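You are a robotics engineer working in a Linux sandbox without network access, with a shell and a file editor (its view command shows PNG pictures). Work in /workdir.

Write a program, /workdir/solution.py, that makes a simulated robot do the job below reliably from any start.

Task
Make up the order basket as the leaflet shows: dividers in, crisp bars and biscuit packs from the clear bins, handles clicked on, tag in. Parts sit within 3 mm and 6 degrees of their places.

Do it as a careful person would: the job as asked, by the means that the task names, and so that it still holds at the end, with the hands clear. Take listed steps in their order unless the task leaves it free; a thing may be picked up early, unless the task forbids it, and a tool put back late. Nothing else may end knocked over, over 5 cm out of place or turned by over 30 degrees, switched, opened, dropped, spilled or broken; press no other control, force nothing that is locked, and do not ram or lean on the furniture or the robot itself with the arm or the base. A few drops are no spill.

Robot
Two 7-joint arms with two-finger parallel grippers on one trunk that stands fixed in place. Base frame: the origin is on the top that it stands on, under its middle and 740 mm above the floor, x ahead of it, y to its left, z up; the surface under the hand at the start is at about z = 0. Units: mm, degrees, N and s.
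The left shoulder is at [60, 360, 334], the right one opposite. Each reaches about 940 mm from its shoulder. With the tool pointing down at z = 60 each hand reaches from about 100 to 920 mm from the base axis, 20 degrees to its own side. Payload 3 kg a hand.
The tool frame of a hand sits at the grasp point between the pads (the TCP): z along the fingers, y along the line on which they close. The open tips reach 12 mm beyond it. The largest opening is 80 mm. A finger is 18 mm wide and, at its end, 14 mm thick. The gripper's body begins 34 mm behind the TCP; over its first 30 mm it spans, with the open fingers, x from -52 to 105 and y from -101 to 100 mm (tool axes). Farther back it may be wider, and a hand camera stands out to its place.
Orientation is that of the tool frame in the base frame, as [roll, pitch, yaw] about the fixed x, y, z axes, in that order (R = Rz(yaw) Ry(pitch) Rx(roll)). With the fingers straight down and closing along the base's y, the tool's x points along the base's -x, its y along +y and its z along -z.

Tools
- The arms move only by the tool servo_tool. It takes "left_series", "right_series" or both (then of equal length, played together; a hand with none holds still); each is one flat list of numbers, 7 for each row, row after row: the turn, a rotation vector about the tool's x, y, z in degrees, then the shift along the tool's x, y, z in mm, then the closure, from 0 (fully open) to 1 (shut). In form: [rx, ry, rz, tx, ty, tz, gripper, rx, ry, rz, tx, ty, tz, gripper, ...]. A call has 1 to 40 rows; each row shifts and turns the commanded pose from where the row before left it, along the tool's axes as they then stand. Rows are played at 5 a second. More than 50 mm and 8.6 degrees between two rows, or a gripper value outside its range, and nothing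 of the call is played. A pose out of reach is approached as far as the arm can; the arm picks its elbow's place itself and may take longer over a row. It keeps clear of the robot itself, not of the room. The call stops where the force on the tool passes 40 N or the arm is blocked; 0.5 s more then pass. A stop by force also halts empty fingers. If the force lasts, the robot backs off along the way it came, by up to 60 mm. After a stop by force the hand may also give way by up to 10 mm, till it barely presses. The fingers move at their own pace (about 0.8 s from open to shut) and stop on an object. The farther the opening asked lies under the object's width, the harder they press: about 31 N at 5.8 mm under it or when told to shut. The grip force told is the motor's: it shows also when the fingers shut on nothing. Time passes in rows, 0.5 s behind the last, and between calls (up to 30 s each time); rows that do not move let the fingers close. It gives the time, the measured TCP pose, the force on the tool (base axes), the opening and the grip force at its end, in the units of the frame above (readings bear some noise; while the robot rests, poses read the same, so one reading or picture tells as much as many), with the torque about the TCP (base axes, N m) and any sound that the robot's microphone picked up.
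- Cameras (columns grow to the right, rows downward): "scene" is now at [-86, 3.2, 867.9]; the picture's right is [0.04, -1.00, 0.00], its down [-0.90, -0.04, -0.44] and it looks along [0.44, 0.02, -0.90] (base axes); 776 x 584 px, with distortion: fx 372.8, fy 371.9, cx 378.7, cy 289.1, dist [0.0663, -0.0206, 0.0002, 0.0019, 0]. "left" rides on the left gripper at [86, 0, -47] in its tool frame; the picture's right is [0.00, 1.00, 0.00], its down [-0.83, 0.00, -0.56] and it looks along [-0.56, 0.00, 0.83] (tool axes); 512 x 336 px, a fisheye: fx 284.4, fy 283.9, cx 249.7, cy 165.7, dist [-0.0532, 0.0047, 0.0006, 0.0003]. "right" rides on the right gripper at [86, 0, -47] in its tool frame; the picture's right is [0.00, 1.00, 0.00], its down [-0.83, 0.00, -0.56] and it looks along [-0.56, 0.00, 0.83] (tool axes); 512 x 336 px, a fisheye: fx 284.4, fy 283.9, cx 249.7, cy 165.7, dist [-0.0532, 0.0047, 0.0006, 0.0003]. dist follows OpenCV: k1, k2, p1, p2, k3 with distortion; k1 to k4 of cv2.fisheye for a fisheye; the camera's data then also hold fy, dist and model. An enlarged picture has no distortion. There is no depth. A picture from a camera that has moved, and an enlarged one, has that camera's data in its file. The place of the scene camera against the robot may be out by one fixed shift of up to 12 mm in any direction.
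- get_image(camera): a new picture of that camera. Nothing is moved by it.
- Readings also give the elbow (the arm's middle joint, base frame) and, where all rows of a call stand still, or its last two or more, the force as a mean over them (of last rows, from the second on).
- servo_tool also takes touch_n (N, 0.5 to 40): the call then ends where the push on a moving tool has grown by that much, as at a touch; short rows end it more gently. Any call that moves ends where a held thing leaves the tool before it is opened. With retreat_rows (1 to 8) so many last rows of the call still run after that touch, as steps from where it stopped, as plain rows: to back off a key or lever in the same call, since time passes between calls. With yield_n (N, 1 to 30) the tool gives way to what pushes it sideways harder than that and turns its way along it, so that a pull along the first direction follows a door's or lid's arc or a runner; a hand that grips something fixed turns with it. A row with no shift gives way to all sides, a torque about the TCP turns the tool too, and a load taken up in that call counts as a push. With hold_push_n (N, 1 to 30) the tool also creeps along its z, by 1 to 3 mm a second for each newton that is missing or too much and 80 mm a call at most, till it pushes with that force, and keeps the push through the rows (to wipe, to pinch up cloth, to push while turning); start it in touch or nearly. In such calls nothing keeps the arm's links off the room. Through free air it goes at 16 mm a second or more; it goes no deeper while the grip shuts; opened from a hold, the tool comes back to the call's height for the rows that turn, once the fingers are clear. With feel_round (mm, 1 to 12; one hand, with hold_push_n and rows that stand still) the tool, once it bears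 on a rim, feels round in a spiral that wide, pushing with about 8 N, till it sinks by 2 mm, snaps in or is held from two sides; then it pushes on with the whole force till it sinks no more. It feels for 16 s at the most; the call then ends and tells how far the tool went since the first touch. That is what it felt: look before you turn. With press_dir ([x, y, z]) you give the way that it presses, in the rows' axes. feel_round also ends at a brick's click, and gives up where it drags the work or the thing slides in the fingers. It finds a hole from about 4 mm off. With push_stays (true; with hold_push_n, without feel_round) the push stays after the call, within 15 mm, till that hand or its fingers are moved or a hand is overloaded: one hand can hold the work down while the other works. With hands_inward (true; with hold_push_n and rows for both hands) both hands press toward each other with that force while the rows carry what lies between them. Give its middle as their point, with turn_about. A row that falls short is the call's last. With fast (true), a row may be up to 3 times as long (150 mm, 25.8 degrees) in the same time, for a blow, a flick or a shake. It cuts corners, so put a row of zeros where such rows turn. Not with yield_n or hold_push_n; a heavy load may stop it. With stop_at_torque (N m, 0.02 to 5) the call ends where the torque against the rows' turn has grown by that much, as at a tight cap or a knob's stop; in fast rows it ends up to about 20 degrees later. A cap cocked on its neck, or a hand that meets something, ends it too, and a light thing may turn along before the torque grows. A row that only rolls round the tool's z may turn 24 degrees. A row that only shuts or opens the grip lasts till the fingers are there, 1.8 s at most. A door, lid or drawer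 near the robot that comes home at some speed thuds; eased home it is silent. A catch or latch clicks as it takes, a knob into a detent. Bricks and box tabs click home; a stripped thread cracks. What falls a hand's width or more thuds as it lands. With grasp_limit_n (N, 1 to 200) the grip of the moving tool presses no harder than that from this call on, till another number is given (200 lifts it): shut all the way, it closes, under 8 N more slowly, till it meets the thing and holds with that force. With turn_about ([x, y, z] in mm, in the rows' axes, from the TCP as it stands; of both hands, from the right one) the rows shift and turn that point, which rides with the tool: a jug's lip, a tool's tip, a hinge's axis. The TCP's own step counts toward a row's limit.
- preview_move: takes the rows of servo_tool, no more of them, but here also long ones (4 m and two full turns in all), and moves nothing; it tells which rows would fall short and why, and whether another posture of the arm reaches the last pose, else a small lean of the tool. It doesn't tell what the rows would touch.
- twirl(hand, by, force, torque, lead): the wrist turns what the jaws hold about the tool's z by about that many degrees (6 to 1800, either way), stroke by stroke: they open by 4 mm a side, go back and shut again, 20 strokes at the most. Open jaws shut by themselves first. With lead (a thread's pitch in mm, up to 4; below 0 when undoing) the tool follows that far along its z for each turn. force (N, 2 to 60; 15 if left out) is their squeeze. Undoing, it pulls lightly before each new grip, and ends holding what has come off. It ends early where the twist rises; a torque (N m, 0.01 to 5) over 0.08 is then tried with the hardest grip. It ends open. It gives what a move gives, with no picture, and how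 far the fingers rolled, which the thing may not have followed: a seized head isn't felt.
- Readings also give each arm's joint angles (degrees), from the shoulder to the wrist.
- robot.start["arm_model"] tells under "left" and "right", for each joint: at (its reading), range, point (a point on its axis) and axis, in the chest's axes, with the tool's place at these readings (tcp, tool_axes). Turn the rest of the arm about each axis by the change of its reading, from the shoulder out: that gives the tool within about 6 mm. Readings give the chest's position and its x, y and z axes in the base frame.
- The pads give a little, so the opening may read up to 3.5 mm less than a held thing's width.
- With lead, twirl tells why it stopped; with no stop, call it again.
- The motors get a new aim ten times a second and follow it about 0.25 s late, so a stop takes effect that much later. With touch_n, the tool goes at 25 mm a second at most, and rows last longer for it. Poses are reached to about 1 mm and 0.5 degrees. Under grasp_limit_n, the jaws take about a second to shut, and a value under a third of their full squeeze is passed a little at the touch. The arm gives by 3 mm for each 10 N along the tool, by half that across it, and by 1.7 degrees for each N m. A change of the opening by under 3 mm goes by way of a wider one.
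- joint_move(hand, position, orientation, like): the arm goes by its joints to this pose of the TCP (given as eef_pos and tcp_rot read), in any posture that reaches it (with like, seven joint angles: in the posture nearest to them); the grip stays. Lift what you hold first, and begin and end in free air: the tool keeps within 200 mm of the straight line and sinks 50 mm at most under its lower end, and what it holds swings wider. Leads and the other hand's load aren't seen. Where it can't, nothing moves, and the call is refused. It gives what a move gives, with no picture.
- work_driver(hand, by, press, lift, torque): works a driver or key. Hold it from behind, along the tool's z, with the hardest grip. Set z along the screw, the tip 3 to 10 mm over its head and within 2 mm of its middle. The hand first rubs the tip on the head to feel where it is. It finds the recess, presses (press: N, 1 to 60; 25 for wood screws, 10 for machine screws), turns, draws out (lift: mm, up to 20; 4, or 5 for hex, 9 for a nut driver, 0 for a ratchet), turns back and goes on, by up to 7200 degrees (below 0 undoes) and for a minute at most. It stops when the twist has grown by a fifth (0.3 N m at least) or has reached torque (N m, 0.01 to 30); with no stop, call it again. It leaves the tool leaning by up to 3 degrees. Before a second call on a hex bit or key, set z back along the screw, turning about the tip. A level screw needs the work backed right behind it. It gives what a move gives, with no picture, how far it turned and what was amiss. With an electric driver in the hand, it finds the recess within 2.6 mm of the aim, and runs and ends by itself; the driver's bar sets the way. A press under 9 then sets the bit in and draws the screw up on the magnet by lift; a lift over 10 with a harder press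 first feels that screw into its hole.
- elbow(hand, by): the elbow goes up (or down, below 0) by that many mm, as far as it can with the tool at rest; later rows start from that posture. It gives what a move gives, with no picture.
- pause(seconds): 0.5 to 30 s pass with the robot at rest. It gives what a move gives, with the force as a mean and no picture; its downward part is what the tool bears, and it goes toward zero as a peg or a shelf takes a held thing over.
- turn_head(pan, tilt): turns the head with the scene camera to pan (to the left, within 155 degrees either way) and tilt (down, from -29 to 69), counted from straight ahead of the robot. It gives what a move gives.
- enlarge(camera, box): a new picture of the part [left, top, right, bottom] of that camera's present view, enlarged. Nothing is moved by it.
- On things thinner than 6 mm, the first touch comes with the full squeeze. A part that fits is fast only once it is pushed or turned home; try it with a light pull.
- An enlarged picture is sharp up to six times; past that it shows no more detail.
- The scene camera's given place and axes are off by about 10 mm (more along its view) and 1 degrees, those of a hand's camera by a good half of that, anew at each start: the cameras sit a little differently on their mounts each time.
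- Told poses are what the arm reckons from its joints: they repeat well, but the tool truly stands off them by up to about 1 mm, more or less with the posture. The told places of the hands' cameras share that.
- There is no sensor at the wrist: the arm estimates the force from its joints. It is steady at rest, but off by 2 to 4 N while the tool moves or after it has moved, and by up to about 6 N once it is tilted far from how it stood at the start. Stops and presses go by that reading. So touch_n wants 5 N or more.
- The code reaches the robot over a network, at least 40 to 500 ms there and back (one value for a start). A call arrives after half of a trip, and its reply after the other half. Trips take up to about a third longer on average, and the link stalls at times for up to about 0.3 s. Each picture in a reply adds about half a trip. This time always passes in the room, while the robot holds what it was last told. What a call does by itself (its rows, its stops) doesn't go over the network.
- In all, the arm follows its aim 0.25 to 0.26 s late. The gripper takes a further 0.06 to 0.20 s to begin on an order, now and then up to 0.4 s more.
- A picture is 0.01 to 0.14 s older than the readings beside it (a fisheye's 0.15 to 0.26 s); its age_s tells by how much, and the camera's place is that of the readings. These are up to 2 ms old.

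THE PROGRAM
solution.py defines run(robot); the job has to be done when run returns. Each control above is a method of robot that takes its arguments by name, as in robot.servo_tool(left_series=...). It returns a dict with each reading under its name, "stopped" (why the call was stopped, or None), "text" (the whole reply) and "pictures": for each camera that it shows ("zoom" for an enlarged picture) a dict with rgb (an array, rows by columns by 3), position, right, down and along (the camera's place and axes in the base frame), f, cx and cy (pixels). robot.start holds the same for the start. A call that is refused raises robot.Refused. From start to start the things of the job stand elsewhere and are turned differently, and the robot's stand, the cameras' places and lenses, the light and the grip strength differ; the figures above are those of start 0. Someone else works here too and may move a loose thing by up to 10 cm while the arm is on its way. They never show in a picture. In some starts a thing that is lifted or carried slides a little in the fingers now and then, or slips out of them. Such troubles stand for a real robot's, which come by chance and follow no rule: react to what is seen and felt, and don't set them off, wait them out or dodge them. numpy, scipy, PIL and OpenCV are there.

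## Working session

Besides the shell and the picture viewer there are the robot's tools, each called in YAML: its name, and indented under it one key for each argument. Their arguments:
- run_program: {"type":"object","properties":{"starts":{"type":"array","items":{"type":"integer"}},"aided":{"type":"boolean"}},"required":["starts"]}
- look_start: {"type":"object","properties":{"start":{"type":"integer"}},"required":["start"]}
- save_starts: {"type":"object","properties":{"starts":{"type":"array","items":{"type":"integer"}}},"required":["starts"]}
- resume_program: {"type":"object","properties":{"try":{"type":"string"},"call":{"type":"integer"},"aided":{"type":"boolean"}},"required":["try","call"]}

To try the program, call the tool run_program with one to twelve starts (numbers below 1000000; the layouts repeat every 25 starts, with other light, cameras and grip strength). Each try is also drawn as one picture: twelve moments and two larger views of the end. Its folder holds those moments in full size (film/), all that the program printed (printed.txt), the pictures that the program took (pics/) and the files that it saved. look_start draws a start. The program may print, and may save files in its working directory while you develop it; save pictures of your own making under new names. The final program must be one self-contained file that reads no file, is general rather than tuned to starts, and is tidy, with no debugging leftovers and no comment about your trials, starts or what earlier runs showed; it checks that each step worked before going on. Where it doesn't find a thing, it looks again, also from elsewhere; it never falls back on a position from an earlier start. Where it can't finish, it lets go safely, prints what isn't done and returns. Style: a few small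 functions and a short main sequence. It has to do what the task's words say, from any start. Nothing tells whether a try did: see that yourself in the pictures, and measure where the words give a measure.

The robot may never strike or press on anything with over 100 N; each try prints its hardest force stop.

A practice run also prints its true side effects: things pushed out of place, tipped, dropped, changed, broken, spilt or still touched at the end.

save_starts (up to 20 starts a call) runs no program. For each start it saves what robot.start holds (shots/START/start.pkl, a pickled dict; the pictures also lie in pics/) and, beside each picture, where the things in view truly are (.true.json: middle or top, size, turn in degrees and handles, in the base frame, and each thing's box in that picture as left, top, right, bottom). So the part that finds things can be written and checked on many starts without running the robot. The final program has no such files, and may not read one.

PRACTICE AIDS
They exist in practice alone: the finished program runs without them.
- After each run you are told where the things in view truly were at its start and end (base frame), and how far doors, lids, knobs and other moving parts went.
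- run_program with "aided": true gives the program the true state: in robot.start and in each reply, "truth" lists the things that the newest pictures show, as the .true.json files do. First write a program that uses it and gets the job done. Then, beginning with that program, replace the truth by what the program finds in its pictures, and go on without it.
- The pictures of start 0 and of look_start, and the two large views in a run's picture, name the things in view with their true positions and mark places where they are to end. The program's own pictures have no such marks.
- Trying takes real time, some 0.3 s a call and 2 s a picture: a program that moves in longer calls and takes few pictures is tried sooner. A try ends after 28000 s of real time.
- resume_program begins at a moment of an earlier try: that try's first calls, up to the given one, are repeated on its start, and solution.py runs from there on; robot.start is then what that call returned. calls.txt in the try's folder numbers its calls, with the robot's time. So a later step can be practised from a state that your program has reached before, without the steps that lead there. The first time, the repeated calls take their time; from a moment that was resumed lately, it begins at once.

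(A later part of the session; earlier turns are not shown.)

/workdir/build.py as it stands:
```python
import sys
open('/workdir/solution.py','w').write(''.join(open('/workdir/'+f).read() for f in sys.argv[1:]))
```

run_program:
  starts: [801,1113,809,721,2008,2015]
  aided: true

```text
start 801: the program ran to its end; ended at 234 s after 108 calls; force stops 0; side effects: none; picture: runs/045_start801/film.png
truly, at the start (base frame, mm): small order basket middle [278.0, 114.0, 39.0], turned -90.0 degrees; basket divider middle [479.0, 251.0, 46.0], turned -86.0 degrees; basket divider middle [497.0, -18.0, 46.0], turned -86.0 degrees; pick-up tag middle [488.0, 116.0, 34.0], turned -86.0 degrees; crisp bar middle [395.0, 625.0, 14.0], turned -177.0 degrees; crisp bar middle [284.0, 500.0, 18.0], turned 105.0 degrees; crisp bar middle [586.0, 353.0, 14.0], turned -14.0 degrees; crisp bar middle [297.0, 402.0, 18.0], turned -92.0 degrees; milk biscuit pack middle [136.0, -6.0, 15.0], turned 90.0 degrees; milk biscuit pack middle [361.0, -189.0, 19.0], turned -93.0 degrees; peach biscuit pack middle [99.0, -198.0, 15.0], turned 16.0 degrees; peach biscuit pack middle [633.0, -299.0, 15.0], turned -92.0 degrees; clip-on handle middle [476.0, 461.0, 53.0], turned -1.0 degrees; clip-on handle middle [457.0, -255.0, 53.0], turned -2.0 degrees; leaflet middle [656.0, 38.0, 133.0], turned -94.0 degrees; left handle holder middle [476.0, 461.0, 10.0], turned -91.0 degrees
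truly, at the end (base frame, mm): small order basket middle [274.0, 116.0, 39.0], turned -90.0 degrees; basket divider middle [273.0, 37.0, 42.0], turned -180.0 degrees; basket divider middle [274.0, 195.0, 42.0], turned 179.0 degrees; pick-up tag middle [488.0, 116.0, 34.0], turned -86.0 degrees; crisp bar middle [395.0, 625.0, 14.0], turned -177.0 degrees; crisp bar middle [284.0, 500.0, 18.0], turned 105.0 degrees; crisp bar middle [586.0, 353.0, 14.0], turned -14.0 degrees; crisp bar middle [297.0, 402.0, 18.0], turned -92.0 degrees; milk biscuit pack middle [136.0, -6.0, 15.0], turned 90.0 degrees; milk biscuit pack middle [361.0, -189.0, 19.0], turned -93.0 degrees; peach biscuit pack middle [99.0, -198.0, 15.0], turned 16.0 degrees; peach biscuit pack middle [633.0, -299.0, 15.0], turned -92.0 degrees; clip-on handle middle [476.0, 461.0, 53.0], turned -1.0 degrees; clip-on handle middle [457.0, -255.0, 53.0], turned -2.0 degrees; divider holder middle [488.0, 116.0, 10.0], turned -86.0 degrees; leaflet middle [656.0, 38.0, 133.0], turned -94.0 degrees
Step results [True, True] {0, 1}

start 1113: the program ran to its end; ended at 187 s after 88 calls; force stops 0; side effects: none; picture: runs/045_start1113/film.png
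truly, at the start (base frame, mm): small order basket middle [269.0, -394.0, 39.0], turned -107.0 degrees; basket divider middle [471.0, -264.0, 46.0], turned -87.0 degrees; basket divider middle [486.0, -534.0, 46.0], turned -87.0 degrees; pick-up tag middle [479.0, -399.0, 34.0], turned -87.0 degrees; crisp bar middle [320.0, 47.0, 18.0], turned -87.0 degrees; crisp bar middle [321.0, -10.0, 18.0], turned -90.0 degrees; crisp bar middle [115.0, -52.0, 14.0], turned -30.0 degrees; crisp bar middle [323.0, -124.0, 18.0], turned -91.0 degrees; milk biscuit pack middle [326.0, -662.0, 19.0], turned -128.0 degrees; milk biscuit pack middle [538.0, -751.0, 15.0], turned 136.0 degrees; peach biscuit pack middle [338.0, -854.0, 15.0], turned 60.0 degrees; clip-on handle middle [521.0, -25.0, 53.0], turned 7.0 degrees; clip-on handle middle [451.0, -727.0, 53.0], turned 1.0 degrees; leaflet middle [646.0, -461.0, 133.0], turned -92.0 degrees; left handle holder middle [521.0, -25.0, 10.0], turned -83.0 degrees; divider holder middle [479.0, -399.0, 10.0], turned -87.0 degrees
truly, at the end (base frame, mm): small order basket middle [268.0, -394.0, 39.0], turned -107.0 degrees; basket divider middle [291.0, -318.0, 42.0], turned 163.0 degrees; basket divider middle [245.0, -470.0, 42.0], turned -17.0 degrees; pick-up tag middle [479.0, -399.0, 34.0], turned -87.0 degrees; crisp bar middle [320.0, 47.0, 18.0], turned -87.0 degrees; crisp bar middle [321.0, -10.0, 18.0], turned -90.0 degrees; crisp bar middle [115.0, -52.0, 14.0], turned -30.0 degrees; crisp bar middle [323.0, -124.0, 18.0], turned -91.0 degrees; milk biscuit pack middle [326.0, -662.0, 19.0], turned -128.0 degrees; peach biscuit pack middle [338.0, -854.0, 15.0], turned 60.0 degrees; peach biscuit pack middle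 [74.0, -619.0, 15.0], turned -21.0 degrees; clip-on handle middle [521.0, -25.0, 53.0], turned 7.0 degrees; clip-on handle middle [451.0, -727.0, 53.0], turned 1.0 degrees; low biscuit pack bin middle [310.0, -710.0, 18.0], turned -90.0 degrees; right handle holder middle [451.0, -727.0, 10.0], turned -89.0 degrees; divider holder middle [479.0, -399.0, 10.0], turned -87.0 degrees
Step results [True, True] {0, 1}

start 809: the program ran to its end; ended at 217 s after 105 calls; force stops 0; side effects: none; picture: runs/045_start809/film.png
truly, at the start (base frame, mm): small order basket middle [344.0, -195.0, 39.0], turned -96.0 degrees; basket divider middle [494.0, -59.0, 46.0], turned -90.0 degrees; basket divider middle [493.0, -329.0, 46.0], turned -90.0 degrees; pick-up tag middle [493.0, -194.0, 34.0], turned -90.0 degrees; crisp bar middle [326.0, 243.0, 18.0], turned -93.0 degrees; crisp bar middle [97.0, -150.0, 14.0], turned 176.0 degrees; crisp bar middle [317.0, 129.0, 18.0], turned -93.0 degrees; crisp bar middle [312.0, 72.0, 18.0], turned -97.0 degrees; milk biscuit pack middle [329.0, -676.0, 15.0], turned 160.0 degrees; milk biscuit pack middle [553.0, -594.0, 15.0], turned 169.0 degrees; peach biscuit pack middle [109.0, -549.0, 15.0], turned -26.0 degrees; peach biscuit pack middle [355.0, -552.0, 19.0], turned -88.0 degrees; clip-on handle middle [511.0, 132.0, 53.0], turned -2.0 degrees; clip-on handle middle [464.0, -579.0, 53.0], turned -10.0 degrees; leaflet middle [656.0, -230.0, 133.0], turned -87.0 degrees; left handle holder middle [511.0, 132.0, 10.0], turned -92.0 degrees
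truly, at the end (base frame, mm): small order basket middle [339.0, -193.0, 39.0], turned -95.0 degrees; basket divider middle [332.0, -271.0, 42.0], turned -5.0 degrees; basket divider middle [346.0, -114.0, 42.0], turned 174.0 degrees; pick-up tag middle [493.0, -194.0, 34.0], turned -90.0 degrees; crisp bar middle [326.0, 243.0, 18.0], turned -93.0 degrees; crisp bar middle [97.0, -150.0, 14.0], turned 176.0 degrees; crisp bar middle [317.0, 129.0, 18.0], turned -93.0 degrees; crisp bar middle [312.0, 72.0, 18.0], turned -97.0 degrees; milk biscuit pack middle [329.0, -676.0, 15.0], turned 160.0 degrees; milk biscuit pack middle [553.0, -594.0, 15.0], turned 169.0 degrees; peach biscuit pack middle [109.0, -549.0, 15.0], turned -26.0 degrees; peach biscuit pack middle [355.0, -552.0, 19.0], turned -88.0 degrees; clip-on handle middle [511.0, 132.0, 53.0], turned -2.0 degrees; clip-on handle middle [464.0, -579.0, 53.0], turned -10.0 degrees; low biscuit pack bin middle [310.0, -510.0, 18.0], turned -90.0 degrees; divider holder middle [493.0, -194.0, 10.0], turned -90.0 degrees
Step results [True, True] {0, 1}

start 721: the program ran to its end; ended at 203 s after 85 calls; force stops 0; side effects: none; picture: runs/045_start721/film.png
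truly, at the start (base frame, mm): small order basket middle [326.0, -478.0, 39.0], turned -93.0 degrees; basket divider middle [492.0, -354.0, 46.0], turned -85.0 degrees; basket divider middle [514.0, -623.0, 46.0], turned -85.0 degrees; pick-up tag middle [503.0, -489.0, 34.0], turned -85.0 degrees; crisp bar middle [167.0, -40.0, 18.0], turned -74.0 degrees; crisp bar middle [181.0, -96.0, 18.0], turned -77.0 degrees; crisp bar middle [195.0, -151.0, 18.0], turned -75.0 degrees; crisp bar middle [208.0, -206.0, 18.0], turned -78.0 degrees; milk biscuit pack middle [185.0, -899.0, 15.0], turned -39.0 degrees; milk biscuit pack middle [167.0, -670.0, 15.0], turned -154.0 degrees; peach biscuit pack middle [349.0, -990.0, 15.0], turned -125.0 degrees; peach biscuit pack middle [370.0, -891.0, 19.0], turned -82.0 degrees; clip-on handle middle [422.0, -104.0, 53.0], turned 8.0 degrees; clip-on handle middle [505.0, -876.0, 53.0], turned 14.0 degrees; left handle holder middle [422.0, -104.0, 10.0], turned -82.0 degrees; grooved post middle [260.0, 65.0, 100.0], turned 90.0 degrees
truly, at the end (base frame, mm): small order basket middle [324.0, -477.0, 39.0], turned -93.0 degrees; basket divider middle [320.0, -556.0, 42.0], turned 177.0 degrees; basket divider middle [328.0, -398.0, 42.0], turned -3.0 degrees; pick-up tag middle [503.0, -489.0, 34.0], turned -85.0 degrees; crisp bar middle [167.0, -40.0, 18.0], turned -74.0 degrees; crisp bar middle [181.0, -96.0, 18.0], turned -77.0 degrees; crisp bar middle [195.0, -151.0, 18.0], turned -75.0 degrees; crisp bar middle [208.0, -206.0, 18.0], turned -78.0 degrees; milk biscuit pack middle [185.0, -899.0, 15.0], turned -39.0 degrees; milk biscuit pack middle [167.0, -670.0, 15.0], turned -154.0 degrees; peach biscuit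 pack middle [349.0, -990.0, 15.0], turned -125.0 degrees; peach biscuit pack middle [370.0, -891.0, 19.0], turned -82.0 degrees; clip-on handle middle [422.0, -104.0, 53.0], turned 8.0 degrees; clip-on handle middle [505.0, -876.0, 53.0], turned 14.0 degrees; low biscuit pack bin middle [320.0, -854.0, 18.0], turned -84.0 degrees; divider holder middle [503.0, -489.0, 10.0], turned -85.0 degrees
Step results [True, True] {0, 1}

start 2008: the program ran to its end; ended at 442 s after 226 calls; force stops 0; side effects: none; picture: runs/045_start2008/film.png
truly, at the start (base frame, mm): small order basket middle [330.0, -193.0, 39.0], turned -88.0 degrees; basket divider middle [479.0, -57.0, 46.0], turned -81.0 degrees; basket divider middle [519.0, -324.0, 46.0], turned -81.0 degrees; pick-up tag middle [499.0, -190.0, 34.0], turned -81.0 degrees; crisp bar middle [386.0, 308.0, 14.0], turned 100.0 degrees; crisp bar middle [315.0, 179.0, 18.0], turned -91.0 degrees; crisp bar middle [130.0, -83.0, 14.0], turned 24.0 degrees; crisp bar middle [315.0, 65.0, 18.0], turned -92.0 degrees; milk biscuit pack middle [263.0, -478.0, 19.0], turned -100.0 degrees; milk biscuit pack middle [84.0, -201.0, 15.0], turned 109.0 degrees; peach biscuit pack middle [245.0, -560.0, 19.0], turned -104.0 degrees; peach biscuit pack middle [352.0, -533.0, 19.0], turned -17.0 degrees; clip-on handle middle [538.0, 155.0, 53.0], turned -5.0 degrees; clip-on handle middle [505.0, -532.0, 53.0], turned -1.0 degrees; right handle holder middle [505.0, -532.0, 10.0], turned -91.0 degrees; low biscuit pack bin middle [298.0, -529.0, 18.0], turned -102.0 degrees
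truly, at the end (base frame, mm): small order basket middle [350.0, -188.0, 39.0], turned -79.0 degrees; basket divider middle [336.0, -110.0, 42.0], turned 10.0 degrees; basket divider middle [365.0, -265.0, 42.0], turned 11.0 degrees; pick-up tag middle [498.0, -190.0, 34.0], turned -81.0 degrees; crisp bar middle [386.0, 308.0, 14.0], turned 100.0 degrees; crisp bar middle [315.0, 179.0, 18.0], turned -91.0 degrees; crisp bar middle [130.0, -83.0, 14.0], turned 24.0 degrees; crisp bar middle [315.0, 65.0, 18.0], turned -92.0 degrees; milk biscuit pack middle [263.0, -478.0, 19.0], turned -100.0 degrees; milk biscuit pack middle [84.0, -201.0, 15.0], turned 109.0 degrees; peach biscuit pack middle [245.0, -560.0, 19.0], turned -104.0 degrees; peach biscuit pack middle [352.0, -533.0, 19.0], turned -17.0 degrees; clip-on handle middle [538.0, 155.0, 53.0], turned -5.0 degrees; clip-on handle middle [505.0, -532.0, 53.0], turned -1.0 degrees; divider holder middle [498.0, -190.0, 10.0], turned -81.0 degrees; leaflet middle [674.0, -195.0, 133.0], turned -90.0 degrees
Step 2: the divider has slid in the fingers
Step 2: the divider does not go in
Step 2: the divider does not go in
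Step results [True, True] {0, 1}

start 2015: the program ran to its end; ended at 189 s after 88 calls; force stops 0; side effects: none; picture: runs/045_start2015/film.png
truly, at the start (base frame, mm): small order basket middle [270.0, -545.0, 39.0], turned -90.0 degrees; basket divider middle [420.0, -418.0, 46.0], turned -82.0 degrees; basket divider middle [457.0, -686.0, 46.0], turned -82.0 degrees; pick-up tag middle [438.0, -552.0, 34.0], turned -82.0 degrees; crisp bar middle [292.0, -92.0, 18.0], turned -94.0 degrees; crisp bar middle [286.0, -149.0, 18.0], turned -97.0 degrees; crisp bar middle [372.0, -39.0, 14.0], turned -94.0 degrees; crisp bar middle [274.0, -262.0, 18.0], turned -98.0 degrees; milk biscuit pack middle [292.0, -807.0, 19.0], turned 87.0 degrees; milk biscuit pack middle [-2.0, -626.0, 15.0], turned -85.0 degrees; peach biscuit pack middle [309.0, -1010.0, 15.0], turned 59.0 degrees; peach biscuit pack middle [305.0, -902.0, 19.0], turned -88.0 degrees; clip-on handle middle [454.0, -186.0, 53.0], turned -10.0 degrees; clip-on handle middle [504.0, -889.0, 53.0], turned 29.0 degrees; left handle holder middle [454.0, -186.0, 10.0], turned -100.0 degrees; low biscuit pack bin middle [260.0, -860.0, 18.0], turned -90.0 degrees
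truly, at the end (base frame, mm): small order basket middle [266.0, -546.0, 39.0], turned -90.0 degrees; basket divider middle [266.0, -467.0, 42.0], turned -1.0 degrees; basket divider middle [266.0, -625.0, 42.0], turned -180.0 degrees; pick-up tag middle [437.0, -552.0, 34.0], turned -82.0 degrees; crisp bar middle [292.0, -92.0, 18.0], turned -94.0 degrees; crisp bar middle [286.0, -149.0, 18.0], turned -97.0 degrees; crisp bar middle [372.0, -39.0, 14.0], turned -94.0 degrees; crisp bar middle [274.0, -262.0, 18.0], turned -98.0 degrees; milk biscuit pack middle [292.0, -807.0, 19.0], turned 87.0 degrees; milk biscuit pack middle [-2.0, -626.0, 15.0], turned -85.0 degrees; peach biscuit pack middle [309.0, -1010.0, 15.0], turned 59.0 degrees; peach biscuit pack middle [305.0, -902.0, 19.0], turned -88.0 degrees; clip-on handle middle [454.0, -186.0, 53.0], turned -10.0 degrees; clip-on handle middle [504.0, -889.0, 53.0], turned 29.0 degrees; divider holder middle [437.0, -552.0, 10.0], turned -82.0 degrees; leaflet middle [610.0, -554.0, 133.0], turned -90.0 degrees
Step results [True, True] {0, 1}
```

```bash
cd /workdir && python3 build.py src/[0-9]_*.py && python3 unused.py; wc solution.py; ls src; python3 -c "import ast;ast.parse(open('solution.py').read())"; diff <(cat final_044.py) solution.py | head -200
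```

```text
unused local suspects score 443
unused local suspects score 446
long plan_carry 34
unused def run
unused name score 443
unused name score 446
1619 lines
 1618 10374 81838 solution.py
0_head.py
1_things.py
2_see.py
3_arm.py
4_move.py
5_plan.py
6_job.py
21a22,25
> class Missing(Trouble):
>     """No part for a step is to be had."""
> 
> 
122c126,127
<     "divider": Kind(2, [slab(142, 4, 0, 56), slab(40, 4, 56, 76)], 8, 4, ((0, 62, 0), (8, 62, 1), (-8, 62, 1)), True),
---
>     "divider": Kind(2, [slab(142, 4, 0, 56), slab(40, 4, 56, 76)], 8, 4,
>                     ((0, 49, 0), (0, 55, 0.8), (0, 62, 1.6), (8, 62, 2.6), (-8, 62, 2.6)), True),
868a874
>     """The ways to hold a part; an upright one should stay clear of the palm, which would push it askew."""
872,873c878,882
<     return [Hold(grip @ DOWN, pitch, width, cost + abs(pitch) / 15 + (pitch < 0))
<             for grip, width, cost in grips for pitch in (0, 15, 30, 45, -15, -30)]
---
>     found = [Hold(grip @ DOWN, pitch, width, cost + abs(pitch) / 15 + (pitch < 0))
>              for grip, width, cost in grips for pitch in (0, 15, 30, 45, -15, -30)]
>     for hold in found if KINDS[kind].stands else ():
>         hold.cost += max(0, 3 - hand_clearance(hold.tool(), PALM, Thing(kind, frame()).blocks())) / 2
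>     return found
1255c1264
<             raise Trouble("no %s was found within reach" % kind)
---
>             raise Missing("no %s was found within reach" % kind)
1406c1415,1416
<             arm.go(tool(-6, depth + 3, 6), speed=50)
---
>             if not arm.move(tool(-6, depth + 3, 6), speed=25, touch_n=7):
>                 return False
1416c1426,1429
<         """Pushes a handle or the tag the rest of the way once it has entered; tells whether it is in."""
---
>         """Pushes a handle or the tag the rest of the way once it has entered; tells whether it is in.
> 
>         One that meets nothing on its way down has swung aside in the fingers, and is to be taken anew.
>         """
1421c1434
<             if arm.height_over(low) < SOCKET_DEPTH - entered:
---
>             if -3 < arm.height_over(low) < SOCKET_DEPTH - entered:
1424a1438,1440
>         if arm.clicks == clicks and arm.height_over(low) <= -3:
>             arm.failed_puts = 2
>             raise Trouble("the %s has missed its place" % kind)
1536c1552
<         self.failed_arms, unsettled = [], 0
---
>         self.failed_arms, unsettled, searches = [], 0, 0
1551c1567,1568
<                 if unsettled >= 4:
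---
>                 searches += isinstance(trouble, Missing)
>                 if unsettled >= 4 or searches >= 5:
1570c1587
<         """Does the steps in their order; before the handles and in the end it checks that nothing has shifted."""
---
>         """Does the steps in their order. Bars and packs are checked again before the handles, the packs in the end."""
1576,1577c1593,1594
<             for earlier in lying if kind in ("peach", "tag") else ():
<                 self.refine(earlier, slack=0.8)
---
>             for earlier in {"peach": lying, "tag": lying[1:]}.get(kind, ()):
>                 self.refine(earlier, slack=0.5)
```

```bash
cd /workdir && cp solution.py final_046.py && cp -r src src_046 && cat score.py
```

```text
"""rows: start | basket x y yaw | 2 dividers | tag | 4 bars | 2 milk | 2 peach | 2 handles (x y yaw each)"""
import sys,numpy as np
from scipy.optimize import least_squares
PL=[[(-79,0),(79,0)],[(0,81)],[(-56.25,0),(-18.75,0),(18.75,0),(56.25,0)],[(-126,34),(-126,-34)],[(126,34),(126,-34)],[(-56,0),(56,0)]]
NM=['div','tag','bar','milk','peach','handle']; OFF=[90,0,0,90,90,0]
def score(s,v):
    v=np.array(v,float).reshape(-1,3); b=v[0]; groups=np.split(v[1:],np.cumsum([len(p) for p in PL])[:-1])
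    def rel(b,g):
        c,sn=np.cos(np.radians(b[2])),np.sin(np.radians(b[2])); d=g[:,:2]-b[:2]
        return np.c_[d[:,0]*c+d[:,1]*sn,-d[:,0]*sn+d[:,1]*c]
    def errs(b,k):
        r=rel(b,groups[k]); P=np.array(PL[k]); return r-P[np.linalg.norm(r[:,None]-P,axis=2).argmin(1)]
    f=least_squares(lambda x:np.r_[(x-b)/0.29,errs(x,5).ravel()/0.5,errs(x,1).ravel()/0.7,errs(x,0)[:,1]/0.8],b).x
    out=[];worst=0;wt=0
    for k in range(6):
        e=np.linalg.norm(errs(f,k),axis=1); t=abs((groups[k][:,2]-f[2]-OFF[k]+90)%180-90); worst=max(worst,e.max()); wt=max(wt,t.max())
        out.append('%s %s'%(NM[k],'/'.join('%.1f'%x for x in e)))
    print(s,'OK ' if worst<=3 and wt<=6 else 'BAD','worst %.1f mm %.0f deg |'%(worst,wt),'  '.join(out))
if __name__=='__main__':
  for l in sys.stdin:
    if l.strip(): w=l.split(); score(w[0],w[1:])
```

run_program:
  starts: [3001,3003,3005,3007,3009]

```text
start 3001: the program ran to its end; ended at 1349 s after 510 calls; force stops 0; side effects: none; picture: runs/046_start3001/film.png
truly, at the start (base frame, mm): small order basket middle [278.0, 114.0, 39.0], turned -90.0 degrees; basket divider middle [479.0, 251.0, 46.0], turned -86.0 degrees; basket divider middle [497.0, -18.0, 46.0], turned -86.0 degrees; pick-up tag middle [488.0, 116.0, 34.0], turned -86.0 degrees; crisp bar middle [395.0, 625.0, 14.0], turned -177.0 degrees; crisp bar middle [284.0, 500.0, 18.0], turned 105.0 degrees; crisp bar middle [586.0, 353.0, 14.0], turned -14.0 degrees; crisp bar middle [297.0, 402.0, 18.0], turned -92.0 degrees; milk biscuit pack middle [136.0, -6.0, 15.0], turned 90.0 degrees; milk biscuit pack middle [361.0, -189.0, 19.0], turned -93.0 degrees; peach biscuit pack middle [99.0, -198.0, 15.0], turned 16.0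 degrees; peach biscuit pack middle [633.0, -299.0, 15.0], turned -92.0 degrees; clip-on handle middle [476.0, 461.0, 53.0], turned -1.0 degrees; clip-on handle middle [457.0, -255.0, 53.0], turned -2.0 degrees; leaflet middle [656.0, 38.0, 133.0], turned -94.0 degrees; low crisp bar bin middle [296.0, 487.0, 18.0], turned -90.0 degrees
truly, at the end (base frame, mm): small order basket middle [273.0, 116.0, 39.0], turned -90.0 degrees; basket divider middle [273.0, 37.0, 42.0], turned -180.0 degrees; basket divider middle [273.0, 195.0, 42.0], turned 180.0 degrees; pick-up tag middle [354.0, 116.0, 92.0], turned -90.0 degrees; crisp bar middle [272.0, 135.0, 18.0], turned 90.0 degrees; crisp bar middle [274.0, 59.0, 18.0], turned -90.0 degrees; crisp bar middle [273.0, 172.0, 18.0], turned -90.0 degrees; crisp bar middle [273.0, 98.0, 18.0], turned -90.0 degrees; milk biscuit pack middle [307.0, 242.0, 19.0], turned 0.0 degrees; milk biscuit pack middle [238.0, 242.0, 19.0], turned 2.0 degrees; peach biscuit pack middle [239.0, -9.0, 19.0], turned 0.0 degrees; peach biscuit pack middle [308.0, -10.0, 19.0], turned -180.0 degrees; clip-on handle middle [273.0, 60.0, 111.0], turned 90.0 degrees; clip-on handle middle [273.0, 172.0, 111.0], turned -90.0 degrees
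The basket is made up.

start 3003: the program ran to its end; ended at 1225 s after 560 calls; force stops 0; side effects: none; picture: runs/046_start3003/film.png
truly, at the start (base frame, mm): small order basket middle [322.0, -380.0, 39.0], turned -89.0 degrees; basket divider middle [454.0, -241.0, 46.0], turned -88.0 degrees; basket divider middle [462.0, -511.0, 46.0], turned -88.0 degrees; pick-up tag middle [458.0, -376.0, 34.0], turned -88.0 degrees; crisp bar middle [322.0, 47.0, 18.0], turned -92.0 degrees; crisp bar middle [154.0, -126.0, 14.0], turned -9.0 degrees; crisp bar middle [315.0, -67.0, 18.0], turned -92.0 degrees; crisp bar middle [312.0, -123.0, 18.0], turned -96.0 degrees; milk biscuit pack middle [146.0, -750.0, 15.0], turned -171.0 degrees; milk biscuit pack middle [182.0, -855.0, 15.0], turned -73.0 degrees; peach biscuit pack middle [344.0, -768.0, 19.0], turned -92.0 degrees; peach biscuit pack middle [94.0, -516.0, 15.0], turned -179.0 degrees; clip-on handle middle [494.0, -39.0, 53.0], turned -20.0 degrees; clip-on handle middle [543.0, -728.0, 53.0], turned 1.0 degrees; left handle holder middle [494.0, -39.0, 10.0], turned -110.0 degrees; leaflet middle [649.0, -389.0, 133.0], turned -96.0 degrees
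truly, at the end (base frame, mm): small order basket middle [322.0, -381.0, 39.0], turned -90.0 degrees; basket divider middle [321.0, -303.0, 42.0], turned -180.0 degrees; basket divider middle [322.0, -460.0, 42.0], turned 0.0 degrees; pick-up tag middle [403.0, -380.0, 92.0], turned -90.0 degrees; crisp bar middle [322.0, -436.0, 18.0], turned -90.0 degrees; crisp bar middle [321.0, -362.0, 18.0], turned -90.0 degrees; crisp bar middle [322.0, -324.0, 18.0], turned 89.0 degrees; crisp bar middle [320.0, -398.0, 18.0], turned 91.0 degrees; milk biscuit pack middle [355.0, -254.0, 19.0], turned -1.0 degrees; milk biscuit pack middle [287.0, -255.0, 19.0], turned 1.0 degrees; peach biscuit pack middle [357.0, -507.0, 19.0], turned 0.0 degrees; peach biscuit pack middle [286.0, -507.0, 19.0], turned 178.0 degrees; clip-on handle middle [321.0, -325.0, 111.0], turned -90.0 degrees; clip-on handle middle [322.0, -437.0, 111.0], turned -90.0 degrees; decimal point tile middle [249.0, 811.0, 43.0], turned -90.0 degrees; number one tile middle [249.0, 877.0, 43.0], turned -90.0 degrees
Step 10: no peach was found within reach
The basket is made up.

start 3005: the program ran to its end; ended at 1107 s after 481 calls; force stops 0; side effects: none; picture: runs/046_start3005/film.png
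truly, at the start (base frame, mm): small order basket middle [322.0, -108.0, 39.0], turned -91.0 degrees; basket divider middle [472.0, 49.0, 46.0], turned -90.0 degrees; basket divider middle [471.0, -221.0, 46.0], turned -90.0 degrees; pick-up tag middle [472.0, -86.0, 34.0], turned -90.0 degrees; crisp bar middle [313.0, 339.0, 18.0], turned -90.0 degrees; crisp bar middle [125.0, 124.0, 14.0], turned -6.0 degrees; crisp bar middle [309.0, 226.0, 18.0], turned -90.0 degrees; crisp bar middle [308.0, 169.0, 18.0], turned -94.0 degrees; milk biscuit pack middle [255.0, -385.0, 19.0], turned -172.0 degrees; milk biscuit pack middle [346.0, -388.0, 19.0], turned -1.0 degrees; peach biscuit pack middle [173.0, -144.0, 15.0], turned -164.0 degrees; peach biscuit pack middle [285.0, -563.0, 15.0], turned 5.0 degrees; clip-on handle middle [489.0, 268.0, 53.0], turned 29.0 degrees; clip-on handle middle [487.0, -446.0, 53.0], turned -30.0 degrees; right handle holder middle [487.0, -446.0, 10.0], turned -120.0 degrees; left handle holder middle [489.0, 268.0, 10.0], turned -61.0 degrees
truly, at the end (base frame, mm): small order basket middle [318.0, -108.0, 39.0], turned -90.0 degrees; basket divider middle [319.0, -29.0, 42.0], turned 0.0 degrees; basket divider middle [318.0, -186.0, 42.0], turned 0.0 degrees; pick-up tag middle [399.0, -107.0, 92.0], turned -90.0 degrees; crisp bar middle [319.0, -90.0, 18.0], turned -90.0 degrees; crisp bar middle [318.0, -164.0, 18.0], turned -89.0 degrees; crisp bar middle [318.0, -51.0, 18.0], turned 91.0 degrees; crisp bar middle [320.0, -126.0, 18.0], turned -90.0 degrees; milk biscuit pack middle [284.0, 18.0, 19.0], turned 1.0 degrees; milk biscuit pack middle [351.0, 18.0, 19.0], turned -179.0 degrees; peach biscuit pack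 middle [351.0, -233.0, 19.0], turned -180.0 degrees; peach biscuit pack middle [284.0, -233.0, 19.0], turned 180.0 degrees; clip-on handle middle [318.0, -52.0, 111.0], turned 90.0 degrees; clip-on handle middle [318.0, -164.0, 111.0], turned 90.0 degrees
The basket is made up.

start 3007: the program ran to its end; ended at 1113 s after 519 calls; force stops 0; side effects: none; picture: runs/046_start3007/film.png
truly, at the start (base frame, mm): small order basket middle [322.0, -36.0, 39.0], turned -89.0 degrees; basket divider middle [502.0, 75.0, 46.0], turned -97.0 degrees; basket divider middle [468.0, -193.0, 46.0], turned -97.0 degrees; pick-up tag middle [485.0, -59.0, 34.0], turned -97.0 degrees; crisp bar middle [344.0, 407.0, 18.0], turned -90.0 degrees; crisp bar middle [342.0, 350.0, 18.0], turned -93.0 degrees; crisp bar middle [340.0, 293.0, 18.0], turned -91.0 degrees; crisp bar middle [338.0, 236.0, 18.0], turned -94.0 degrees; milk biscuit pack middle [140.0, -190.0, 15.0], turned 178.0 degrees; milk biscuit pack middle [302.0, -378.0, 19.0], turned 45.0 degrees; peach biscuit pack middle [324.0, -527.0, 15.0], turned -106.0 degrees; peach biscuit pack middle [604.0, -393.0, 15.0], turned 23.0 degrees; clip-on handle middle [529.0, 316.0, 53.0], turned 2.0 degrees; clip-on handle middle [446.0, -388.0, 53.0], turned 0.0 degrees; left handle holder middle [529.0, 316.0, 10.0], turned -88.0 degrees; leaflet middle [661.0, -55.0, 133.0], turned -92.0 degrees
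truly, at the end (base frame, mm): small order basket middle [318.0, -39.0, 39.0], turned -89.0 degrees; basket divider middle [319.0, -117.0, 42.0], turned 1.0 degrees; basket divider middle [317.0, 40.0, 42.0], turned 1.0 degrees; pick-up tag middle [399.0, -37.0, 92.0], turned -89.0 degrees; crisp bar middle [319.0, -56.0, 18.0], turned 91.0 degrees; crisp bar middle [318.0, 16.0, 18.0], turned -88.0 degrees; crisp bar middle [319.0, -94.0, 18.0], turned 89.0 degrees; crisp bar middle [317.0, -19.0, 18.0], turned -89.0 degrees; milk biscuit pack middle [350.0, 88.0, 19.0], turned 180.0 degrees; milk biscuit pack middle [283.0, 87.0, 19.0], turned -179.0 degrees; peach biscuit pack middle [287.0, -165.0, 19.0], turned 1.0 degrees; peach biscuit pack middle [354.0, -162.0, 19.0], turned -179.0 degrees; clip-on handle middle [317.0, 17.0, 111.0], turned -89.0 degrees; clip-on handle middle [319.0, -95.0, 111.0], turned 91.0 degrees
Step 9: the peach is not where it was
The basket is made up.

start 3009: the program ran to its end; ended at 1109 s after 487 calls; force stops 0; side effects: none; picture: runs/046_start3009/film.png
truly, at the start (base frame, mm): small order basket middle [344.0, -195.0, 39.0], turned -96.0 degrees; basket divider middle [494.0, -59.0, 46.0], turned -90.0 degrees; basket divider middle [493.0, -329.0, 46.0], turned -90.0 degrees; pick-up tag middle [493.0, -194.0, 34.0], turned -90.0 degrees; crisp bar middle [326.0, 243.0, 18.0], turned -93.0 degrees; crisp bar middle [97.0, -150.0, 14.0], turned 176.0 degrees; crisp bar middle [317.0, 129.0, 18.0], turned -93.0 degrees; crisp bar middle [312.0, 72.0, 18.0], turned -97.0 degrees; milk biscuit pack middle [329.0, -676.0, 15.0], turned 160.0 degrees; milk biscuit pack middle [553.0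, -594.0, 15.0], turned 169.0 degrees; peach biscuit pack middle [355.0, -552.0, 19.0], turned -88.0 degrees; clip-on handle middle [511.0, 132.0, 53.0], turned -2.0 degrees; clip-on handle middle [464.0, -579.0, 53.0], turned -10.0 degrees; right handle holder middle [464.0, -579.0, 10.0], turned -100.0 degrees; low biscuit pack bin middle [310.0, -510.0, 18.0], turned -90.0 degrees; left handle holder middle [511.0, 132.0, 10.0], turned -92.0 degrees
truly, at the end (base frame, mm): small order basket middle [341.0, -192.0, 39.0], turned -96.0 degrees; basket divider middle [349.0, -113.0, 42.0], turned -5.0 degrees; basket divider middle [334.0, -271.0, 42.0], turned 174.0 degrees; pick-up tag middle [422.0, -201.0, 92.0], turned -96.0 degrees; crisp bar middle [336.0, -248.0, 18.0], turned -96.0 degrees; crisp bar middle [342.0, -174.0, 18.0], turned -96.0 degrees; crisp bar middle [347.0, -136.0, 18.0], turned -97.0 degrees; crisp bar middle [338.0, -211.0, 18.0], turned -95.0 degrees; milk biscuit pack middle [387.0, -72.0, 19.0], turned 174.0 degrees; milk biscuit pack middle [320.0, -64.0, 19.0], turned 174.0 degrees; peach biscuit pack middle [296.0, -314.0, 19.0], turned 175.0 degrees; peach biscuit pack middle [363.0, -322.0, 19.0], turned -5.0 degrees; clip-on handle middle [347.0, -136.0, 111.0], turned 84.0 degrees; clip-on handle middle [336.0, -248.0, 111.0], turned 84.0 degrees
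The basket is made up.
```

```bash
cd /workdir && python3 score.py <<E
3001 273 116 -90 273 37 -180 273 195 180 354 116 -90 272 135 90 274 59 -90 273 172 -90 273 98 -90 307 242 0 238 242 2 239 -9 0 308 -10 -180 273 60 90 273 172 -90
3003 322 -381 -90 321 -303 -180 322 -460 0 403 -380 -90 322 -436 -90 321 -362 -90 322 -324 89 320 -398 91 355 -254 -1 287 -255 1 357 -507 0 286 -507 178 321 -325 -90 322 -437 -90
3005 318 -108 -90 319 -29 0 318 -186 0 399 -107 -90 319 -90 -90 318 -164 -89 318 -51 91 320 -126 -90 284 18 1 351 18 -179 351 -233 -180 284 -233 180 318 -52 90 318 -164 90
3007 318 -39 -89 319 -117 1 317 40 1 399 -37 -89 319 -56 91 318 16 -88 319 -94 89 317 -19 -89 350 88 180 283 87 -179 287 -165 1 354 -162 -179 317 17 -89 319 -95 91
3009 341 -192 -96 349 -113 -5 334 -271 174 422 -201 -96 336 -248 -96 342 -174 -96 347 -136 -97 338 -211 -95 387 -72 174 320 -64 174 296 -314 175 363 -322 -5 347 -136 84 336 -248 84
E
```

```text
3001 OK  worst 1.2 mm 2 deg | div 0.0/0.0  tag 0.0  bar 1.0/1.2/0.2/0.8  milk 0.0/1.0  peach 1.0/1.0  handle 0.0/0.0
3003 OK  worst 2.5 mm 2 deg | div 1.1/0.2  tag 0.6  bar 1.2/0.7/0.9/2.5  milk 0.8/0.2  peach 0.6/2.4  handle 0.5/0.1
3005 OK  worst 2.0 mm 1 deg | div 1.0/0.9  tag 0.9  bar 1.3/0.2/0.7/2.0  milk 0.1/1.0  peach 1.4/0.9  handle 0.1/0.1
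3007 OK  worst 2.3 mm 2 deg | div 1.0/0.4  tag 0.5  bar 1.8/1.6/1.2/1.4  milk 0.4/1.3  peach 0.9/2.3  handle 0.0/0.1
3009 OK  worst 2.0 mm 1 deg | div 0.6/0.8  tag 0.7  bar 0.5/1.3/0.1/1.4  milk 2.0/0.8  peach 1.4/1.3  handle 0.4/0.5
```

run_program:
  starts: [3011,3013,3018,3020,3023]

```text
start 3011: the program ran to its end; ended at 1241 s after 532 calls; force stops 0; side effects: none; picture: runs/047_start3011/film.png
truly, at the start (base frame, mm): small order basket middle [323.0, -288.0, 39.0], turned -94.0 degrees; basket divider middle [492.0, -155.0, 46.0], turned -90.0 degrees; basket divider middle [490.0, -425.0, 46.0], turned -90.0 degrees; pick-up tag middle [491.0, -290.0, 34.0], turned -90.0 degrees; crisp bar middle [207.0, 144.0, 18.0], turned -75.0 degrees; crisp bar middle [220.0, 89.0, 18.0], turned -78.0 degrees; crisp bar middle [233.0, 34.0, 18.0], turned -75.0 degrees; crisp bar middle [587.0, 60.0, 14.0], turned -158.0 degrees; milk biscuit pack middle [632.0, -578.0, 15.0], turned -123.0 degrees; milk biscuit pack middle [292.0, -648.0, 19.0], turned 166.0 degrees; peach biscuit pack middle [189.0, -581.0, 15.0], turned 122.0 degrees; peach biscuit pack middle [375.0, -700.0, 19.0], turned -87.0 degrees; clip-on handle middle [416.0, 103.0, 53.0], turned 15.0 degrees; clip-on handle middle [477.0, -644.0, 53.0], turned 1.0 degrees; right handle holder middle [477.0, -644.0, 10.0], turned -89.0 degrees; low biscuit pack bin middle [329.0, -659.0, 18.0], turned -89.0 degrees
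truly, at the end (base frame, mm): small order basket middle [321.0, -287.0, 39.0], turned -94.0 degrees; basket divider middle [326.0, -208.0, 42.0], turned 176.0 degrees; basket divider middle [317.0, -366.0, 42.0], turned 176.0 degrees; pick-up tag middle [403.0, -293.0, 92.0], turned -94.0 degrees; crisp bar middle [319.0, -308.0, 18.0], turned -94.0 degrees; crisp bar middle [323.0, -269.0, 18.0], turned 86.0 degrees; crisp bar middle [317.0, -344.0, 18.0], turned -93.0 degrees; crisp bar middle [324.0, -230.0, 18.0], turned -94.0 degrees; milk biscuit pack middle [294.0, -159.0, 19.0], turned 176.0 degrees; milk biscuit pack middle [363.0, -164.0, 19.0], turned 176.0 degrees; peach biscuit pack middle [348.0, -415.0, 19.0], turned 177.0 degrees; peach biscuit pack middle [279.0, -412.0, 19.0], turned 176.0 degrees; clip-on handle middle [325.0, -232.0, 111.0], turned -93.0 degrees; clip-on handle middle [318.0, -343.0, 111.0], turned 86.0 degrees
The basket is made up.

start 3013: the program ran to its end; ended at 1228 s after 496 calls; force stops 0; side effects: none; picture: runs/047_start3013/film.png
truly, at the start (base frame, mm): small order basket middle [269.0, -394.0, 39.0], turned -107.0 degrees; basket divider middle [471.0, -264.0, 46.0], turned -87.0 degrees; basket divider middle [486.0, -534.0, 46.0], turned -87.0 degrees; pick-up tag middle [479.0, -399.0, 34.0], turned -87.0 degrees; crisp bar middle [320.0, 47.0, 18.0], turned -87.0 degrees; crisp bar middle [321.0, -10.0, 18.0], turned -90.0 degrees; crisp bar middle [115.0, -52.0, 14.0], turned -30.0 degrees; crisp bar middle [323.0, -124.0, 18.0], turned -91.0 degrees; milk biscuit pack middle [326.0, -662.0, 19.0], turned -128.0 degrees; milk biscuit pack middle [538.0, -751.0,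 15.0], turned 136.0 degrees; peach biscuit pack middle [338.0, -854.0, 15.0], turned 60.0 degrees; peach biscuit pack middle [74.0, -619.0, 15.0], turned -21.0 degrees; clip-on handle middle [521.0, -25.0, 53.0], turned 7.0 degrees; clip-on handle middle [451.0, -727.0, 53.0], turned 1.0 degrees; low biscuit pack bin middle [310.0, -710.0, 18.0], turned -90.0 degrees; left handle holder middle [521.0, -25.0, 10.0], turned -83.0 degrees
truly, at the end (base frame, mm): small order basket middle [268.0, -393.0, 39.0], turned -107.0 degrees; basket divider middle [291.0, -318.0, 42.0], turned 163.0 degrees; basket divider middle [245.0, -469.0, 42.0], turned -17.0 degrees; pick-up tag middle [345.0, -418.0, 92.0], turned -107.0 degrees; crisp bar middle [252.0, -447.0, 18.0], turned -107.0 degrees; crisp bar middle [284.0, -340.0, 18.0], turned 73.0 degrees; crisp bar middle [262.0, -412.0, 18.0], turned -107.0 degrees; crisp bar middle [273.0, -375.0, 18.0], turned 73.0 degrees; milk biscuit pack middle [337.0, -284.0, 19.0], turned -17.0 degrees; milk biscuit pack middle [273.0, -264.0, 19.0], turned 161.0 degrees; peach biscuit pack middle [199.0, -503.0, 19.0], turned -18.0 degrees; peach biscuit pack middle [263.0, -524.0, 19.0], turned -17.0 degrees; clip-on handle middle [251.0, -447.0, 111.0], turned 73.0 degrees; clip-on handle middle [284.0, -340.0, 111.0], turned 73.0 degrees; decimal point tile middle [249.0, 811.0, 43.0], turned -90.0 degrees; number one tile middle [249.0, 877.0, 43.0], turned -90.0 degrees
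The basket is made up.

start 3018: the program ran to its end; ended at 1191 s after 464 calls; force stops 0; side effects: none; picture: runs/047_start3018/film.png
truly, at the start (base frame, mm): small order basket middle [354.0, -391.0, 39.0], turned -90.0 degrees; basket divider middle [520.0, -255.0, 46.0], turned -94.0 degrees; basket divider middle [501.0, -524.0, 46.0], turned -94.0 degrees; pick-up tag middle [510.0, -390.0, 34.0], turned -94.0 degrees; crisp bar middle [326.0, 68.0, 18.0], turned -85.0 degrees; crisp bar middle [596.0, -81.0, 14.0], turned 31.0 degrees; crisp bar middle [102.0, -177.0, 14.0], turned 31.0 degrees; crisp bar middle [324.0, -66.0, 18.0], turned 95.0 degrees; milk biscuit pack middle [72.0, -605.0, 15.0], turned -146.0 degrees; milk biscuit pack middle [355.0, -668.0, 19.0], turned -92.0 degrees; peach biscuit pack middle [307.0, -762.0, 19.0], turned -118.0 degrees; peach biscuit pack middle [584.0, -671.0, 15.0], turned 43.0 degrees; clip-on handle middle [464.0, -46.0, 53.0], turned -4.0 degrees; clip-on handle middle [446.0, -778.0, 53.0], turned -1.0 degrees; left handle holder middle [464.0, -46.0, 10.0], turned -94.0 degrees; low crisp bar bin middle [331.0, -17.0, 18.0], turned -87.0 degrees
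truly, at the end (base frame, mm): small order basket middle [354.0, -394.0, 39.0], turned -90.0 degrees; basket divider middle [355.0, -315.0, 42.0], turned 179.0 degrees; basket divider middle [354.0, -472.0, 42.0], turned 180.0 degrees; pick-up tag middle [436.0, -395.0, 92.0], turned -90.0 degrees; crisp bar middle [353.0, -375.0, 18.0], turned -90.0 degrees; crisp bar middle [354.0, -449.0, 18.0], turned 88.0 degrees; crisp bar middle [354.0, -413.0, 18.0], turned -91.0 degrees; crisp bar middle [354.0, -336.0, 18.0], turned 90.0 degrees; milk biscuit pack middle [321.0, -268.0, 19.0], turned -1.0 degrees; milk biscuit pack middle [389.0, -267.0, 19.0], turned -2.0 degrees; peach biscuit pack middle [320.0, -520.0, 19.0], turned 179.0 degrees; peach biscuit pack middle [387.0, -520.0, 19.0], turned -1.0 degrees; clip-on handle middle [355.0, -338.0, 111.0], turned 90.0 degrees; clip-on handle middle [354.0, -450.0, 111.0], turned -90.0 degrees; decimal point tile middle [249.0, 811.0, 43.0], turned -90.0 degrees; number one tile middle [249.0, 877.0, 43.0], turned -90.0 degrees
The basket is made up.

start 3020: the program ran to its end; ended at 1394 s after 566 calls; force stops 0; side effects: none; picture: runs/047_start3020/film.png
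truly, at the start (base frame, mm): small order basket middle [322.0, -89.0, 39.0], turned -91.0 degrees; basket divider middle [458.0, 49.0, 46.0], turned -90.0 degrees; basket divider middle [457.0, -221.0, 46.0], turned -90.0 degrees; pick-up tag middle [457.0, -86.0, 34.0], turned -90.0 degrees; crisp bar middle [405.0, 400.0, 14.0], turned 87.0 degrees; crisp bar middle [315.0, 279.0, 18.0], turned -91.0 degrees; crisp bar middle [530.0, 192.0, 14.0], turned -12.0 degrees; crisp bar middle [172.0, 112.0, 14.0], turned -167.0 degrees; milk biscuit pack middle [241.0, -390.0, 19.0], turned -83.0 degrees; milk biscuit pack middle [117.0, -171.0, 15.0], turned 44.0 degrees; peach biscuit pack middle [530.0, -291.0, 15.0], turned 11.0 degrees; peach biscuit pack middle [554.0, -408.0, 15.0], turned 6.0 degrees; clip-on handle middle [456.0, 240.0, 53.0], turned -2.0 degrees; clip-on handle middle [441.0, -470.0, 53.0], turned 0.0 degrees; leaflet middle [674.0, -95.0, 133.0], turned -90.0 degrees; divider holder middle [457.0, -86.0, 10.0], turned -90.0 degrees
truly, at the end (base frame, mm): small order basket middle [318.0, -89.0, 39.0], turned -91.0 degrees; basket divider middle [319.0, -10.0, 42.0], turned -1.0 degrees; basket divider middle [317.0, -167.0, 42.0], turned -1.0 degrees; pick-up tag middle [399.0, -90.0, 92.0], turned -91.0 degrees; crisp bar middle [318.0, -71.0, 18.0], turned 89.0 degrees; crisp bar middle [317.0, -33.0, 18.0], turned -92.0 degrees; crisp bar middle [319.0, -108.0, 18.0], turned 89.0 degrees; crisp bar middle [317.0, -145.0, 18.0], turned -90.0 degrees; milk biscuit pack middle [285.0, 38.0, 19.0], turned 0.0 degrees; milk biscuit pack middle [353.0, 36.0, 19.0], turned -180.0 degrees; peach biscuit pack middle [281.0, -216.0,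 19.0], turned 178.0 degrees; peach biscuit pack middle [349.0, -216.0, 19.0], turned 179.0 degrees; clip-on handle middle [319.0, -33.0, 111.0], turned -90.0 degrees; clip-on handle middle [317.0, -145.0, 111.0], turned -91.0 degrees
Step 7: the milk is not where it was
Step 7: the fingers missed the milk
The basket is made up.

start 3023: the program ran to its end; ended at 1316 s after 521 calls; force stops 0; side effects: none; picture: runs/047_start3023/film.png
truly, at the start (base frame, mm): small order basket middle [325.0, -295.0, 39.0], turned -90.0 degrees; basket divider middle [462.0, -169.0, 46.0], turned -85.0 degrees; basket divider middle [487.0, -438.0, 46.0], turned -85.0 degrees; pick-up tag middle [474.0, -303.0, 34.0], turned -85.0 degrees; crisp bar middle [318.0, 139.0, 18.0], turned -86.0 degrees; crisp bar middle [332.0, 83.0, 18.0], turned 100.0 degrees; crisp bar middle [114.0, -135.0, 14.0], turned 4.0 degrees; crisp bar middle [592.0, 35.0, 14.0], turned 166.0 degrees; milk biscuit pack middle [355.0, -568.0, 19.0], turned -92.0 degrees; peach biscuit pack middle [293.0, -755.0, 15.0], turned 107.0 degrees; peach biscuit pack middle [295.0, -663.0, 19.0], turned -93.0 degrees; clip-on handle middle [446.0, 46.0, 53.0], turned 1.0 degrees; clip-on handle middle [485.0, -646.0, 53.0], turned 16.0 degrees; leaflet middle [665.0, -288.0, 133.0], turned -88.0 degrees; divider holder middle [474.0, -303.0, 10.0], turned -85.0 degrees; low biscuit pack bin middle [310.0, -610.0, 18.0], turned -90.0 degrees
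truly, at the end (base frame, mm): small order basket middle [325.0, -298.0, 39.0], turned -89.0 degrees; basket divider middle [325.0, -219.0, 42.0], turned -179.0 degrees; basket divider middle [327.0, -376.0, 42.0], turned 1.0 degrees; pick-up tag middle [406.0, -296.0, 92.0], turned -89.0 degrees; crisp bar middle [325.0, -279.0, 18.0], turned -89.0 degrees; crisp bar middle [324.0, -241.0, 18.0], turned 90.0 degrees; crisp bar middle [326.0, -318.0, 18.0], turned -89.0 degrees; crisp bar middle [324.0, -353.0, 18.0], turned 90.0 degrees; milk biscuit pack middle [290.0, -172.0, 19.0], turned -179.0 degrees; milk biscuit pack middle [358.0, -170.0, 19.0], turned -179.0 degrees; peach biscuit pack middle [360.0, -421.0, 19.0], turned -180.0 degrees; peach biscuit pack middle [291.0, -424.0, 19.0], turned 1.0 degrees; clip-on handle middle [324.0, -242.0, 111.0], turned -89.0 degrees; clip-on handle middle [326.0, -353.0, 111.0], turned -89.0 degrees
Step 6: the arm was stopped: out of reach
Step 6: the arm was stopped: out of reach
The basket is made up.
```

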